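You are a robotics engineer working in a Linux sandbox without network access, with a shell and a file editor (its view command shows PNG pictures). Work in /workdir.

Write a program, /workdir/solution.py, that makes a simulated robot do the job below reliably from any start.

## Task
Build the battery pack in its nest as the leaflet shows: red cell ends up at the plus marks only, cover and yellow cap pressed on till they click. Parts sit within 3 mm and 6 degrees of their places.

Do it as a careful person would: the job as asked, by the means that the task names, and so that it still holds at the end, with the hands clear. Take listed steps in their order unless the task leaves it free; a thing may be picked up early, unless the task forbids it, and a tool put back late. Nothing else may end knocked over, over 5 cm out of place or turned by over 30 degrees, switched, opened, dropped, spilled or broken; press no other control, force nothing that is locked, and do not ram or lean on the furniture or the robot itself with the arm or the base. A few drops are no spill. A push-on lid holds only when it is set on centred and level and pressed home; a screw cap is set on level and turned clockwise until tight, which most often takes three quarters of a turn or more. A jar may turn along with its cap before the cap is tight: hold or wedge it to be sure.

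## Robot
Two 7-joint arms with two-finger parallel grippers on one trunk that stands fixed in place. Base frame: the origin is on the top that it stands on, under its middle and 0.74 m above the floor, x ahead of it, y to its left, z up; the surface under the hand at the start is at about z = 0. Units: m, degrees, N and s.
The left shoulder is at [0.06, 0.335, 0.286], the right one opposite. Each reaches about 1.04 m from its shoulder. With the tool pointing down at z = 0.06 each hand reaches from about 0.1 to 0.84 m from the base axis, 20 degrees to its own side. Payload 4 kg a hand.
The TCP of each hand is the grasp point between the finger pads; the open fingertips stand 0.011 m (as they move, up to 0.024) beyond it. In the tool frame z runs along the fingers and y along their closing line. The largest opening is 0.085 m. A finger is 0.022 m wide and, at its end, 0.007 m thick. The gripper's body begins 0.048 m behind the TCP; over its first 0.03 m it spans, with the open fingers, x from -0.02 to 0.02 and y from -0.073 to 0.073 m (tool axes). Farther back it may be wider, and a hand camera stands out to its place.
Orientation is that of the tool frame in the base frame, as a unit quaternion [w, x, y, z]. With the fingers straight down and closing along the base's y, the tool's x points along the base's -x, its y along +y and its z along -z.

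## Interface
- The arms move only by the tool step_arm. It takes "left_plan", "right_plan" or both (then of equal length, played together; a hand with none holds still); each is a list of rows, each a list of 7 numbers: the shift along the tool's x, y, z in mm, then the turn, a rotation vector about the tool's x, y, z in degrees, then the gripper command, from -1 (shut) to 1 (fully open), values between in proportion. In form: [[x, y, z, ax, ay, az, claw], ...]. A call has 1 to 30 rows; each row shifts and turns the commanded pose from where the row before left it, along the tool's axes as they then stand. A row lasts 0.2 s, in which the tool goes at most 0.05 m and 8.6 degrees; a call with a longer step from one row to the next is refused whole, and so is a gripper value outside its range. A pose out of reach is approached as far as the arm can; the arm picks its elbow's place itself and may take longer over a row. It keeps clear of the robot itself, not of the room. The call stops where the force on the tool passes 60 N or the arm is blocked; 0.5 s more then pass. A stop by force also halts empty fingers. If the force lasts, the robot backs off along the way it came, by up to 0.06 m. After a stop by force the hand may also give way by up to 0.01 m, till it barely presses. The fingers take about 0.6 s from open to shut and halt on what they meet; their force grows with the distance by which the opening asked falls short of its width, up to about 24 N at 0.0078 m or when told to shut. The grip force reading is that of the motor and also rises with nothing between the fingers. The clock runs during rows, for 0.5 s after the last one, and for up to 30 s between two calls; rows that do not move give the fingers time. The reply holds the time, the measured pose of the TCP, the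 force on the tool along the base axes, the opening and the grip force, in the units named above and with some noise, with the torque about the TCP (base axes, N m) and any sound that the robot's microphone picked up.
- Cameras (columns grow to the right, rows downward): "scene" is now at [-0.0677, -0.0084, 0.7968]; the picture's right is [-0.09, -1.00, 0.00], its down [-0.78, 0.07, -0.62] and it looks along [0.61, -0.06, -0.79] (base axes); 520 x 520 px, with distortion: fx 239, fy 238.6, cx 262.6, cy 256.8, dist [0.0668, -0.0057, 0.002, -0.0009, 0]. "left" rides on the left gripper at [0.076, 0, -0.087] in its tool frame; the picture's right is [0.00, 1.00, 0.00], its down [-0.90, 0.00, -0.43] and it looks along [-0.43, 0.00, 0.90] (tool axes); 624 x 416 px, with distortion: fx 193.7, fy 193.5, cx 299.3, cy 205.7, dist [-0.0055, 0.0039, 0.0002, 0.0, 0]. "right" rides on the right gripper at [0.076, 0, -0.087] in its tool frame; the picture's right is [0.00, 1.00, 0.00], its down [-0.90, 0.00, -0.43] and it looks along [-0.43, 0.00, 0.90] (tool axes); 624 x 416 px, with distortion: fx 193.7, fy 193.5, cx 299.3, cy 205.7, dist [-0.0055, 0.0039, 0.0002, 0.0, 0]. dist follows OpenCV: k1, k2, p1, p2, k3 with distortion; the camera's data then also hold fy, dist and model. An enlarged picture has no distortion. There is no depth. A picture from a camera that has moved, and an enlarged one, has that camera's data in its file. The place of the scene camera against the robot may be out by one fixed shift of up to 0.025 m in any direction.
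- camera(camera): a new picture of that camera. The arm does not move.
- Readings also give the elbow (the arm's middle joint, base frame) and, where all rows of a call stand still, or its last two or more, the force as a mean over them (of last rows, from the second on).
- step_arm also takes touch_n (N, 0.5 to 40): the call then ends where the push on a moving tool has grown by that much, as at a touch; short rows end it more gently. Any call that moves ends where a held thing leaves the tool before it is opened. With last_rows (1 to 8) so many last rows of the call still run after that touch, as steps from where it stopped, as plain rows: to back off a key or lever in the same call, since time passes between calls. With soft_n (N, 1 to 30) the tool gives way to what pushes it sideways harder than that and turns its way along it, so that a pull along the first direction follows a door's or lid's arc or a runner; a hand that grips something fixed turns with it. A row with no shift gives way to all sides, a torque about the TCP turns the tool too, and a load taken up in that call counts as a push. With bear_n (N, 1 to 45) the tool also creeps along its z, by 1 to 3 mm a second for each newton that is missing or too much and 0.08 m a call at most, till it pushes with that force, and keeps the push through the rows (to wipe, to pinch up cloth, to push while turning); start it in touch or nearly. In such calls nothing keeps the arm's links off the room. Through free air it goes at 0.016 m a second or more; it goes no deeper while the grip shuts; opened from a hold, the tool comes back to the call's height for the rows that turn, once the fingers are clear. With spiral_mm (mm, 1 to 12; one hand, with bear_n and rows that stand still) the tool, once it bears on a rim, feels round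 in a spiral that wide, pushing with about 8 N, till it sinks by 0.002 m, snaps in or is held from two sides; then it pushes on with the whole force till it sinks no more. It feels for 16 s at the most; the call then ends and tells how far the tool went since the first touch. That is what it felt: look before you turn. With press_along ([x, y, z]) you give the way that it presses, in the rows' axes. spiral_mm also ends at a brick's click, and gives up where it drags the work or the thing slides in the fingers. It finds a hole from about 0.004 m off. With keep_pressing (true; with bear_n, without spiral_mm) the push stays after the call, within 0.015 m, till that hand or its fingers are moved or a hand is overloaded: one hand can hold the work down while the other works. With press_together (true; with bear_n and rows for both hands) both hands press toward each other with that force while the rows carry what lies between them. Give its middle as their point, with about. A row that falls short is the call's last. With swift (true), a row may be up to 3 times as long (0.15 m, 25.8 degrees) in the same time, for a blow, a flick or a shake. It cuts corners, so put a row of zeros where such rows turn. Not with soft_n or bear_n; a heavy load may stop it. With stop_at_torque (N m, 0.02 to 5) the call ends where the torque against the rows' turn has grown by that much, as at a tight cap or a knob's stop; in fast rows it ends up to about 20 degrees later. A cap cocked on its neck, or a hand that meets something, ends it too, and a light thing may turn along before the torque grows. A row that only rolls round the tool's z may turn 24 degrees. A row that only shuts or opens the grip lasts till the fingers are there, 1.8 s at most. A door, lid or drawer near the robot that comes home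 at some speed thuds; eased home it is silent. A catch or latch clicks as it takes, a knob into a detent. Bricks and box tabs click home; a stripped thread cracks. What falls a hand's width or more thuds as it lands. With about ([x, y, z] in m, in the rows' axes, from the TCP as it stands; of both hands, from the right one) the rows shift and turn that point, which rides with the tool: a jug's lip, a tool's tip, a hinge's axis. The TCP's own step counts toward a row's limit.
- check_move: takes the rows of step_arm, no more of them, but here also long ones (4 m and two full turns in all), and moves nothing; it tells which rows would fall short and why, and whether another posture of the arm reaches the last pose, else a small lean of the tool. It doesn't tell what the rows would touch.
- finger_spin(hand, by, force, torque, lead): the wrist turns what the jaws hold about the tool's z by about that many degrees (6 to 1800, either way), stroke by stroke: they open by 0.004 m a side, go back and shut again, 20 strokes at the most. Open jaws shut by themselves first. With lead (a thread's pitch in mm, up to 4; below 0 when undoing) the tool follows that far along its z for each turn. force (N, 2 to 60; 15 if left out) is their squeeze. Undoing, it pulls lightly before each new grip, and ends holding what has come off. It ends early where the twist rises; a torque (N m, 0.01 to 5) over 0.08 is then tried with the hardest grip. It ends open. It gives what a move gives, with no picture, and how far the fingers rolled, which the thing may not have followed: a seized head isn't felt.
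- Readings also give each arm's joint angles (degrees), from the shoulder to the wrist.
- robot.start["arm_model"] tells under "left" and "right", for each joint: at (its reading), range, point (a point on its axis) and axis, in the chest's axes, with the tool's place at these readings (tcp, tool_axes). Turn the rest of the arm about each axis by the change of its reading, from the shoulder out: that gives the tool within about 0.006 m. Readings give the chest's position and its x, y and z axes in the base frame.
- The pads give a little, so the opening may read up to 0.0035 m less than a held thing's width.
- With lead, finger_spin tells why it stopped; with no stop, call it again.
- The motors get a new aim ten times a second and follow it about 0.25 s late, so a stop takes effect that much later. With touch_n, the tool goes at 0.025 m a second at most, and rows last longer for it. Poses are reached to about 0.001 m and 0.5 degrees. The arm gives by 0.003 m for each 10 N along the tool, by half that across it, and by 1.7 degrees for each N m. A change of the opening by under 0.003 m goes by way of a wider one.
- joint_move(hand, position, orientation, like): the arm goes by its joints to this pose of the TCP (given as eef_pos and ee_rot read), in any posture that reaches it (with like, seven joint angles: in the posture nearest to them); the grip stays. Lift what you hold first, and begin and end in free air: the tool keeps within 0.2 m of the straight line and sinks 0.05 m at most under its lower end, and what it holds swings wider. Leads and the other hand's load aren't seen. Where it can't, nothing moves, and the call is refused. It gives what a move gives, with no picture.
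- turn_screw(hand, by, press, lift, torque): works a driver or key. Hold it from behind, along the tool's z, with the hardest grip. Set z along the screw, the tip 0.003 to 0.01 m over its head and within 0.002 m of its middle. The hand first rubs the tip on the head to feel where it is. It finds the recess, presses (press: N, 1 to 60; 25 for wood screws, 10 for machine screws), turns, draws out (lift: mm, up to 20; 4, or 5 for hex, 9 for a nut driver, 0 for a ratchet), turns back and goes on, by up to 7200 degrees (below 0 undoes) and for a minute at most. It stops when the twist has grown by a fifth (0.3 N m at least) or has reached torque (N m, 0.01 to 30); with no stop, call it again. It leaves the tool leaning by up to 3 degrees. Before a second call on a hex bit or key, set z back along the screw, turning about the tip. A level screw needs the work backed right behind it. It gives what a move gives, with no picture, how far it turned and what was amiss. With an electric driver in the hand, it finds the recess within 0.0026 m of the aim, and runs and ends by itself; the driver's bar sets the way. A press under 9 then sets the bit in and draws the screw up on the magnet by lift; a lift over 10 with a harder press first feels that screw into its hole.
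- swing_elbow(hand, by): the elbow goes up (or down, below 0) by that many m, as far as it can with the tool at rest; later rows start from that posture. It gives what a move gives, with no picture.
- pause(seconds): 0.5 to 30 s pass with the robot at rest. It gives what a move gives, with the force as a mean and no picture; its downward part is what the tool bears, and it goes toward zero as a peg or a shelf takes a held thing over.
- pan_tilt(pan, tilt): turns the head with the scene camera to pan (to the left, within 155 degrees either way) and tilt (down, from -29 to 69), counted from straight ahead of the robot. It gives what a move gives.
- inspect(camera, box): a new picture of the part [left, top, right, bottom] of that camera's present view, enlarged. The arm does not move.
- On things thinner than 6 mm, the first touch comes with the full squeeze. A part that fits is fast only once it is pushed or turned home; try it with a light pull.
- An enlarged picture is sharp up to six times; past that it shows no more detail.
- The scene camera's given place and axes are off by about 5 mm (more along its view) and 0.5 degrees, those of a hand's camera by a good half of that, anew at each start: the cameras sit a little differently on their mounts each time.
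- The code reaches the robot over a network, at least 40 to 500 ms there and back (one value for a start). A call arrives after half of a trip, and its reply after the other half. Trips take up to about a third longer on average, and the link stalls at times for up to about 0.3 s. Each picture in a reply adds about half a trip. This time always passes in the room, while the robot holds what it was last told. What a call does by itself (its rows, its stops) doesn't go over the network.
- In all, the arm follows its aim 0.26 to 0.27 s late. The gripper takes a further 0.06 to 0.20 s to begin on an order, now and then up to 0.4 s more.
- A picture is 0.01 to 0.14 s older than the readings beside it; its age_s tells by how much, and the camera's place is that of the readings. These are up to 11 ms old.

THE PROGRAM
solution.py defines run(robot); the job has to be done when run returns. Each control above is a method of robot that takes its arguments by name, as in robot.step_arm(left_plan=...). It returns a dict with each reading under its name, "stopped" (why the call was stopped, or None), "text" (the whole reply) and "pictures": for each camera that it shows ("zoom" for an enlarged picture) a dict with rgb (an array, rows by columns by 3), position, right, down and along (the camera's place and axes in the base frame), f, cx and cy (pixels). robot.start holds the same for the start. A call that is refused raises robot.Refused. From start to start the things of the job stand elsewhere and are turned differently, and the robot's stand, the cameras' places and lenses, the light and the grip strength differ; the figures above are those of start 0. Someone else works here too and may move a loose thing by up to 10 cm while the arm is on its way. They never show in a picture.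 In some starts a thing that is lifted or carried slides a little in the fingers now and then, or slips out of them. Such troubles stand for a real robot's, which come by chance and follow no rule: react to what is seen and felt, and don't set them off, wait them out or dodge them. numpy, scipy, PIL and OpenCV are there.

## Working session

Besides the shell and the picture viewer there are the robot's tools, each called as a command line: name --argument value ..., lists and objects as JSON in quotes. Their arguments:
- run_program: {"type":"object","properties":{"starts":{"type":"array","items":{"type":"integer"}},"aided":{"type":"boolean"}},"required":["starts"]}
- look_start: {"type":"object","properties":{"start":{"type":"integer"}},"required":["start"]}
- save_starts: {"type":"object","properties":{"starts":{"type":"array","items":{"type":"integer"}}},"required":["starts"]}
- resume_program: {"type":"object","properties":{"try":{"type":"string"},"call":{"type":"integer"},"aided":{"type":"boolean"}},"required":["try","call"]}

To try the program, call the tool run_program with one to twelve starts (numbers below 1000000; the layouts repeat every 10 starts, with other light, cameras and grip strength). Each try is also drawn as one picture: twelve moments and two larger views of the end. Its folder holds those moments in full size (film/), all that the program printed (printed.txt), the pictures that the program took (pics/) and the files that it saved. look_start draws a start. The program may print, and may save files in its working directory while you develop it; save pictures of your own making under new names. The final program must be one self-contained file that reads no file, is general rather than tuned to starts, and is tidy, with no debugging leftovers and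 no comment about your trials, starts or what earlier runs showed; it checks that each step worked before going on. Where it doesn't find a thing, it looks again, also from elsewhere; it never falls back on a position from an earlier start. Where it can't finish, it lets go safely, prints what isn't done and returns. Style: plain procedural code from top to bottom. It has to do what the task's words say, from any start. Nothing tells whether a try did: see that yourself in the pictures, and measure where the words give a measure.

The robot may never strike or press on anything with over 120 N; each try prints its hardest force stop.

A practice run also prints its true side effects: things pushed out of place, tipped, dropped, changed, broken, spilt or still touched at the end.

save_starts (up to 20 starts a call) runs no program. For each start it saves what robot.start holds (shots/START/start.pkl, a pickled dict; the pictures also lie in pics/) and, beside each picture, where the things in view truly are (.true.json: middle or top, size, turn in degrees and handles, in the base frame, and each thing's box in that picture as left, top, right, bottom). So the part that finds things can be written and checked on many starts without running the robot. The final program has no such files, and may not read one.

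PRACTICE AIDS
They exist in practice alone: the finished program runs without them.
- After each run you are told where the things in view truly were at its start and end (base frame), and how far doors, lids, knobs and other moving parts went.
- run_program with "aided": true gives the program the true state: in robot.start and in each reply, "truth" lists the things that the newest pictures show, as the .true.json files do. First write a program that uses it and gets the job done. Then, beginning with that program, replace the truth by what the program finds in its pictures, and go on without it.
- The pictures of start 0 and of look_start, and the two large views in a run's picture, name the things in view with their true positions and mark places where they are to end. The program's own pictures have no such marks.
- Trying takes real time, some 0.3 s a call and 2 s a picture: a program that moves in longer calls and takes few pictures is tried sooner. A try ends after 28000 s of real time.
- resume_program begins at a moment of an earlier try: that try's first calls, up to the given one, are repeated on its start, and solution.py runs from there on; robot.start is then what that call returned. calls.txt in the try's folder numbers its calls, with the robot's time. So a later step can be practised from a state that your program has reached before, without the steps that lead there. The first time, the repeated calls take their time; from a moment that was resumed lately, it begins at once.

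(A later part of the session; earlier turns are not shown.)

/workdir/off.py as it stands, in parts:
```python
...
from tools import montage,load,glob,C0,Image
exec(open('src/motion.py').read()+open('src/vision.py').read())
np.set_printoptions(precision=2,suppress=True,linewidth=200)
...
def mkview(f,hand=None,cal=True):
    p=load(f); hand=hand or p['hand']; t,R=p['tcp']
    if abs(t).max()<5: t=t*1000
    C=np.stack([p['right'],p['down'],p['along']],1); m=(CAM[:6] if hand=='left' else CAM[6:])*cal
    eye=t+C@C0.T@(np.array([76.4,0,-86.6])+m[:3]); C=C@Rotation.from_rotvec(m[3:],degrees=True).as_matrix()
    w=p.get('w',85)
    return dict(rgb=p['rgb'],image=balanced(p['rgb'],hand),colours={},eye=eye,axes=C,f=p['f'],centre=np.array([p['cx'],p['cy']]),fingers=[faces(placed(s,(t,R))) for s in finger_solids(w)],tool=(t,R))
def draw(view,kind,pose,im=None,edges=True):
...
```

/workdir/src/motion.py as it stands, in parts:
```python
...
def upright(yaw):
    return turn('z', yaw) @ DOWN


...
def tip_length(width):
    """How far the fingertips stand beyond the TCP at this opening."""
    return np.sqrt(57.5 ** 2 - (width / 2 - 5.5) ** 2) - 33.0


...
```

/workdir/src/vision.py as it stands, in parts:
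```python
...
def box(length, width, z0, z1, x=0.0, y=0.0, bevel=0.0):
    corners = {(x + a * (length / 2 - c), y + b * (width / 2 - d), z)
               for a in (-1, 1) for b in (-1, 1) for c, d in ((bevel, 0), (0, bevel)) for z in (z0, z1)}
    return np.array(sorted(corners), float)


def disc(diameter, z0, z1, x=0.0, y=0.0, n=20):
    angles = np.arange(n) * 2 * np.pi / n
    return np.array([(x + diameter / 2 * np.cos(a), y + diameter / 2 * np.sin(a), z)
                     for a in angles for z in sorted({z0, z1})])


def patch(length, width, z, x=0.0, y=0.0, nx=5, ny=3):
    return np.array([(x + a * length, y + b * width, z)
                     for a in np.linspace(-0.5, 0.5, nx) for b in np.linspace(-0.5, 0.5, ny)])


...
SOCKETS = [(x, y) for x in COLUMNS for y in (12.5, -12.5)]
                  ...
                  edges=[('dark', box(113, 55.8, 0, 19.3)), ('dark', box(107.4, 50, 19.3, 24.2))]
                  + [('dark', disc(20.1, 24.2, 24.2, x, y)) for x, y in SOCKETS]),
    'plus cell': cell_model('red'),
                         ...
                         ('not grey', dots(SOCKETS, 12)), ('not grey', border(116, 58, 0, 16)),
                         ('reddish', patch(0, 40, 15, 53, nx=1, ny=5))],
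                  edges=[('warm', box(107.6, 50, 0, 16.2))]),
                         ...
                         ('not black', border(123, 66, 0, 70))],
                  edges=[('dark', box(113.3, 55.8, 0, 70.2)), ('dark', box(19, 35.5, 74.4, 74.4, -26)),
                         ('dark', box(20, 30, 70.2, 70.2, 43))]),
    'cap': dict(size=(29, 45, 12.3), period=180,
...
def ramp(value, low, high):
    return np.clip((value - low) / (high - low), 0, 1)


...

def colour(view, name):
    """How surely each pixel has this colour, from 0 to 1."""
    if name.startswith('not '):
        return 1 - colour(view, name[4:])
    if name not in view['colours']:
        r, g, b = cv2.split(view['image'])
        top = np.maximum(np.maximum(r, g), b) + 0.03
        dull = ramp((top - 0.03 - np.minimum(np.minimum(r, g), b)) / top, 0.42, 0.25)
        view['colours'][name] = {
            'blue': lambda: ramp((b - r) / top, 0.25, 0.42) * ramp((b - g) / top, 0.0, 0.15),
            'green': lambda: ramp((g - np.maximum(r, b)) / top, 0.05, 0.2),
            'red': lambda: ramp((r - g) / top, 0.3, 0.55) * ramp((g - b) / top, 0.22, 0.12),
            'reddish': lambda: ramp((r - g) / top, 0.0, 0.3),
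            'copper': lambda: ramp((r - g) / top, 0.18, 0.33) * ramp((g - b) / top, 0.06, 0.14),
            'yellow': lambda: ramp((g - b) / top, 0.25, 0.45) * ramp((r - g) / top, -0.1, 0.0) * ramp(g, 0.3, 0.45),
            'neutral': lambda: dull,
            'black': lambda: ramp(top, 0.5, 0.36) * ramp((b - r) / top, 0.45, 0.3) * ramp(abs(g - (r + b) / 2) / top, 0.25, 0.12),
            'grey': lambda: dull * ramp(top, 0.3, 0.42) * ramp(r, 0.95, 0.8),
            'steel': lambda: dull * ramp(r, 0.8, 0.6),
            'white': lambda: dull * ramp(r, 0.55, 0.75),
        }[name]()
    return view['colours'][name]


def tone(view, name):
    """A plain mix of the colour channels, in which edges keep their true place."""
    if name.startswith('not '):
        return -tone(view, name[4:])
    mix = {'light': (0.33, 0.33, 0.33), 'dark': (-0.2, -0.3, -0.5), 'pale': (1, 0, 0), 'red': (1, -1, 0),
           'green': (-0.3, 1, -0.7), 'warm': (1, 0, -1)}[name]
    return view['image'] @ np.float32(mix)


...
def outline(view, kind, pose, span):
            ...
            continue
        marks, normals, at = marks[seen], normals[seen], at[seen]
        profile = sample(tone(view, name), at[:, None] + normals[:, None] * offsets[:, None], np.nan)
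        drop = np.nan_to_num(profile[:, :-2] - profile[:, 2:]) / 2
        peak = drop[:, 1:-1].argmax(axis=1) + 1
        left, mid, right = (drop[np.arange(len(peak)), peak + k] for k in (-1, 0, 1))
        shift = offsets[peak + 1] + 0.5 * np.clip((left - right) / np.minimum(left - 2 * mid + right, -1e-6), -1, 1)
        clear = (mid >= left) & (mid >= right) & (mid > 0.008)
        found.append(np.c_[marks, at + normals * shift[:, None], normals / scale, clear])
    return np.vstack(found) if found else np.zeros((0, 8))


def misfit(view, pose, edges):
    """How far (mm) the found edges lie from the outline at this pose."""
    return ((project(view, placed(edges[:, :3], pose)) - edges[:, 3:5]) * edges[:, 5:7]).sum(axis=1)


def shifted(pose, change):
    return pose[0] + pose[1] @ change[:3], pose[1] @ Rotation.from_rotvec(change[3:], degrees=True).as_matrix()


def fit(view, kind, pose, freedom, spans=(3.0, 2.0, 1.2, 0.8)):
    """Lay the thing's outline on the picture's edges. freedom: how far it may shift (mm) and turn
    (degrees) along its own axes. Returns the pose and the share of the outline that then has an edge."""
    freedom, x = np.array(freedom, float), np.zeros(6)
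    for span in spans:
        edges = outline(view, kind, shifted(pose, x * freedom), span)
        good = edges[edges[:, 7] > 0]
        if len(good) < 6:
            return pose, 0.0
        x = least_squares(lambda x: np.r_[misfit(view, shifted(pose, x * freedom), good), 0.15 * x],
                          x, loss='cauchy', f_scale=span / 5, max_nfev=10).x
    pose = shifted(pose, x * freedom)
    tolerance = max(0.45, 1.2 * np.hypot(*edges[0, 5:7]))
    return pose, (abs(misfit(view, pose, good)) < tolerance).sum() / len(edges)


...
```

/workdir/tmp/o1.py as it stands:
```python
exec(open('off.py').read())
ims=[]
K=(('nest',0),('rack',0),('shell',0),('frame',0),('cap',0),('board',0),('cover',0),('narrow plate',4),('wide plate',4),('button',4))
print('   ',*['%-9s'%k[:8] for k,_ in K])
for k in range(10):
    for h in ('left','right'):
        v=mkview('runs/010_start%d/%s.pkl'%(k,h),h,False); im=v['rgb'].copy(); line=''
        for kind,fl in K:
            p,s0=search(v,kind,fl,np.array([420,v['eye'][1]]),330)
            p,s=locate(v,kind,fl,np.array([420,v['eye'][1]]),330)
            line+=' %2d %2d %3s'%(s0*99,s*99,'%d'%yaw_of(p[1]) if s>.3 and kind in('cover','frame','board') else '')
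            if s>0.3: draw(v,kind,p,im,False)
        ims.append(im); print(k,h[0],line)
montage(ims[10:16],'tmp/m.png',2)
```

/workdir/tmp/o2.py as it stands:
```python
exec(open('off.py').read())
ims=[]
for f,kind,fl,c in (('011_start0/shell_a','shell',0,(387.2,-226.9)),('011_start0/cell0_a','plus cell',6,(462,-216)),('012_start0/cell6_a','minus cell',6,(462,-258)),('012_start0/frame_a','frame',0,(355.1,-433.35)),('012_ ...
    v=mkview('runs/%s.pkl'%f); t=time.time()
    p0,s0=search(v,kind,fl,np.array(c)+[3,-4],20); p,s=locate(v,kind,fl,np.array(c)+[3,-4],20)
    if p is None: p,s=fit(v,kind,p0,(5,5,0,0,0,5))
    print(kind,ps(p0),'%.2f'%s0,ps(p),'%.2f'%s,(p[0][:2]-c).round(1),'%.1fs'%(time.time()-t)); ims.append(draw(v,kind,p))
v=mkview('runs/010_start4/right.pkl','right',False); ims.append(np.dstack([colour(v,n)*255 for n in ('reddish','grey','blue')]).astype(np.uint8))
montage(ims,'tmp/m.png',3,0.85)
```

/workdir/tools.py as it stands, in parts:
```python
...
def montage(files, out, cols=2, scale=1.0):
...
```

View /workdir/tmp/m.png

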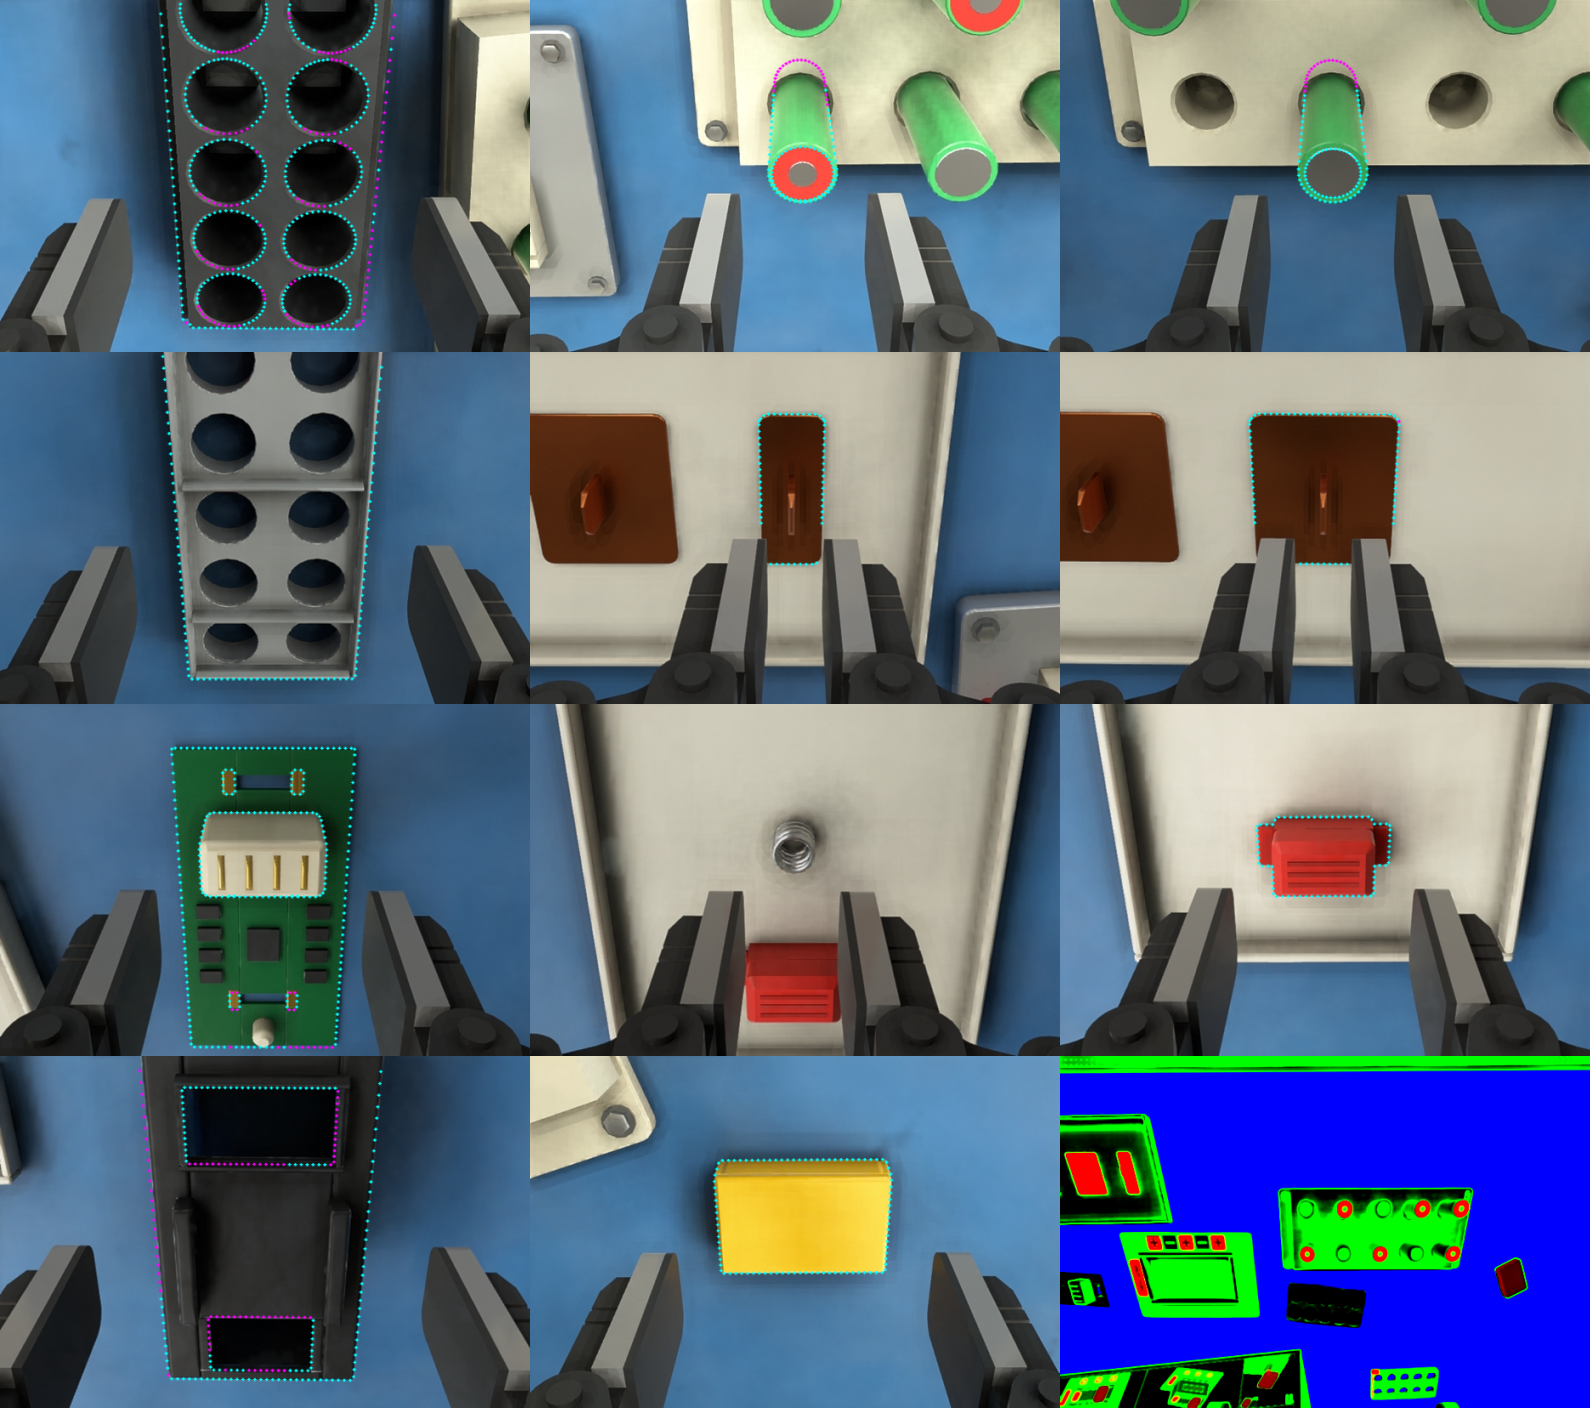

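```bash
cd /workdir; python - <<'EOF'
s=open('src/vision.py').read()
s=s.replace("[('dark', disc(20.1, 24.2, 24.2, x, y)) for x, y in SOCKETS]","[('hole', disc(19.8, 24, 24, x, y)) for x, y in SOCKETS]")
s=s.replace("('dark', box(19, 35.5, 74.4, 74.4, -26))","('hole', box(19, 35.5, 74.4, 74.4, -26))").replace("('dark', box(20, 30, 70.2, 70.2, 43))","('hole', box(20, 30, 70.2, 70.2, 43))")
s=s.replace("'dark': (-0.2, -0.3, -0.5),","'dark': (0, -0.2, -0.8), 'hole': (-0.6, -0.4, 0),")
s=s.replace("normals / scale, clear])","normals / scale, clear * (0.1 if name == 'hole' else 1)])")
s=s.replace("""        x = least_squares(lambda x: np.r_[misfit(view, shifted(pose, x * freedom), good), 0.15 * x],
                          x, loss='cauchy', f_scale=span / 5, max_nfev=10).x
""","""        for _ in range(4):
            errors = misfit(view, shifted(pose, x * freedom), good)
            slopes = np.array([misfit(view, shifted(pose, (x + d) * freedom), good) - errors for d in np.eye(6) * 1e-3]) * 1e3
            weighted = slopes * good[:, 7] / (1 + (errors * 5 / span) ** 2)
            x -= np.linalg.solve(weighted @ slopes.T + 0.1 * np.eye(6), weighted @ errors + 0.1 * x)
""")
s=s.replace("('reddish', patch(0, 40, 15, 53, nx=1, ny=5))]","('reddish', patch(6, 48, 14, 50, nx=4, ny=13)[:, None])]")
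s=s.replace("'steel': lambda: dull * ramp(r, 0.8, 0.6),","'steel': lambda: speck(view),")
s=s.replace('''def colour(view, name):''','''def speck(view):
    """Small spots without hue that stand out from what lies around them."""
    scale = view['f'] / view['eye'][2]
    soft = cv2.GaussianBlur(view['image'], (0, 0), scale)
    around = cv2.medianBlur(np.clip(soft * 150, 1, 255).astype(np.uint8), min(2 * int(16 * scale) + 1, 151)) / np.float32(150)
    contrast = (abs(soft - around).max(axis=2) / around.max(axis=2))
    return ramp(contrast, 0.08, 0.22) * ramp(np.ptp(soft, axis=2) / (soft.max(axis=2) + 0.03), 0.5, 0.35)


def colour(view, name):''')
open('src/vision.py','w').write(s)
EOF
sed -i "s/^v=mkview('runs\/010_start4.*/v=mkview('runs\/013_start0\/spring_a.pkl'); ims.append((colour(v,'steel')*255).astype(np.uint8))/" tmp/o2.py; python tmp/o2.py;  python tmp/o1.py | grep -E "^(4|7|2)"
cat > tmp/o3.py <<'EOF'
exec(open('off.py').read())
ims=[]
for f,kind,dpsi,off,tipz,w in (('011_start0/shell_b','shell',180,0,13,55.8),('011_start0/cell1_b','plus cell',0,0,52,18),('012_start0/cell8_b','minus cell',0,0,54,18),('012_start0/frame_b','frame',180,0,3,50),('012_start0/pn_b','narrow plate',90,0,6.5,2),('012_start0/pw1_b','wide plate',90,0,6.5,2),('012_start0/board_b','board',0,-26,6,32),('013_start0/spring_b','spring',0,4,4,10.4),('013_start0/button_b','button',0,0,7,26),('013_start0/cover_b','cover',0,0,45,55.6),('013_start0/cap_b','cap',180,0,4,44.6)):
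    v=mkview('runs/%s.pkl'%f); t,R=v['tool']
    G=upright(dpsi); g=np.array([off,0,tipz+tip_length(w)]); PR=R@G.T; P=(t-PR@g,PR)
    fr=(0.3,4,4,5,0.3,0.3) if dpsi==90 else (4,0.3,4,0.3,5,0.3)
    p,s=fit(v,kind,P,fr)
    print(kind,'%.2f'%s,(PR.T@(p[0]-P[0])).round(1),Rotation.from_matrix(PR.T@p[1]).as_rotvec(degrees=True).round(1)); ims.append(draw(v,kind,p))
montage(ims,'tmp/m.png',3,0.85)
EOF
python tmp/o3.py
```

```text
shell [ 385.2 -225.8    0. ] [ 0.   0.  83.7] 0.62 [ 386.5 -226.2    0. ] [ 0.   0.  85.7] 0.21 [-0.7  0.7] 0.1s
plus cell [ 462.3 -215.8    6. ] [0. 0. 0.] 1.00 [ 462.5 -216.     6. ] [0. 0. 0.] 0.77 [ 0.5 -0. ] 0.0s
minus cell [ 461.7 -258.     6. ] [0. 0. 0.] 1.00 [ 462.3 -258.1    6. ] [0. 0. 0.] 0.79 [ 0.3 -0.1] 0.0s
frame [ 354.6 -435.4    0. ] [ 0.   0.  56.3] 0.21 [ 355.5 -432.4    0. ] [ 0.   0.  55.5] 0.21 [0.4 0.9] 0.1s
narrow plate [522.6  85.4   4. ] [ 0.   0.  86.4] 1.00 [523.8  85.8   4. ] [ 0.   0.  85.6] 1.00 [0.1 0.3] 0.0s
wide plate [528.6 137.8   4. ] [ 0.   0.  86.4] 0.82 [527.7 137.3   4. ] [ 0.   0.  85.9] 0.82 [ 0.1 -0.1] 0.0s
board [400.6 162.    0. ] [ 0.   0.  76.1] 1.00 [399.8 162.8   0. ] [ 0.   0.  76.3] 0.93 [0.  0.4] 0.1s
spring [531.8 244.1   4. ] [0. 0. 0.] 1.00 [532.2 246.4   4. ] [0. 0. 0.] 0.68 [-3.6 -2.4] 0.1s
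button [539.4 288.8   4. ] [ 0.   0.  84.9] 1.00 [539.  290.1   4. ] [ 0.   0.  85.8] 1.00 [0.2 0.1] 0.0s
cover [391.4 315.7   0. ] [ 0.   0.  85.1] 0.41 [392.7 316.1   0. ] [ 0.   0.  85.2] 0.26 [ 0.3 -0.1] 0.1s
cap [ 561.9 -455.1    0. ] [ 0.   0.  72.5] 1.00 [ 561.  -455.9    0. ] [ 0.   0.  71.6] 1.00 [0.2 0.2] 0.0s
2 l  75 60     10  0     70 10     62  0      4  0     97 85  89 83 78  74 82 62     94 61     99 72    
2 r  99 77     82 44     99 29     99 74 100 98 73     43  7     38 16      7  0      3  0     36 13    
4 l  75 58      9  0     69 14     74 12      3  0     99 99  86 61 61  66 99 99     99 99     99 93    
4 r  99 76     82 44     99 83     99 99  93 99 99     38  4     32  7     99 74     97 66     36 10    
7 l  84 51     14  0     99 28     55 15      4  0     83 69  95 50 35  65 81 40     88 47     99 82    
7 r  38 24     79 14     99 61     99 66  78 99 99     38  4     38 15      7  0      4  0     36  9    
shell 0.46 [ 0.4 -0.2 -1.6] [0.2 0.  0.1]
plus cell 0.98 [-0.3 -0.6  0.3] [-0.7 -0.1 -0. ]
minus cell 0.98 [-0.6  0.5  1.3] [ 0.3 -0.6  0. ]
frame 0.78 [-1.1 -0.4 -3.3] [ 0.1  4.1 -0.6]
narrow plate 0.97 [-0.1 -0.5  0.7] [ 0. -0. -0.]
wide plate 1.00 [-0.1 -0.2 -0.3] [ 0.9 -0.   0.1]
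board 0.99 [ 0.6  0.1 -0.8] [-0.1  0.3  0. ]
spring 0.81 [ 1.8 -0.  -2.5] [-0. -4. -0.]
button 1.00 [-0.5  0.   0.8] [-0.   1.5  0.1]
cover 0.40 [ 0.5  0.1 -1.6] [-0.  -0.2 -0.1]
cap 1.00 [ 0.  -0.3 -0.3] [-0.  -1.3 -0. ]
```

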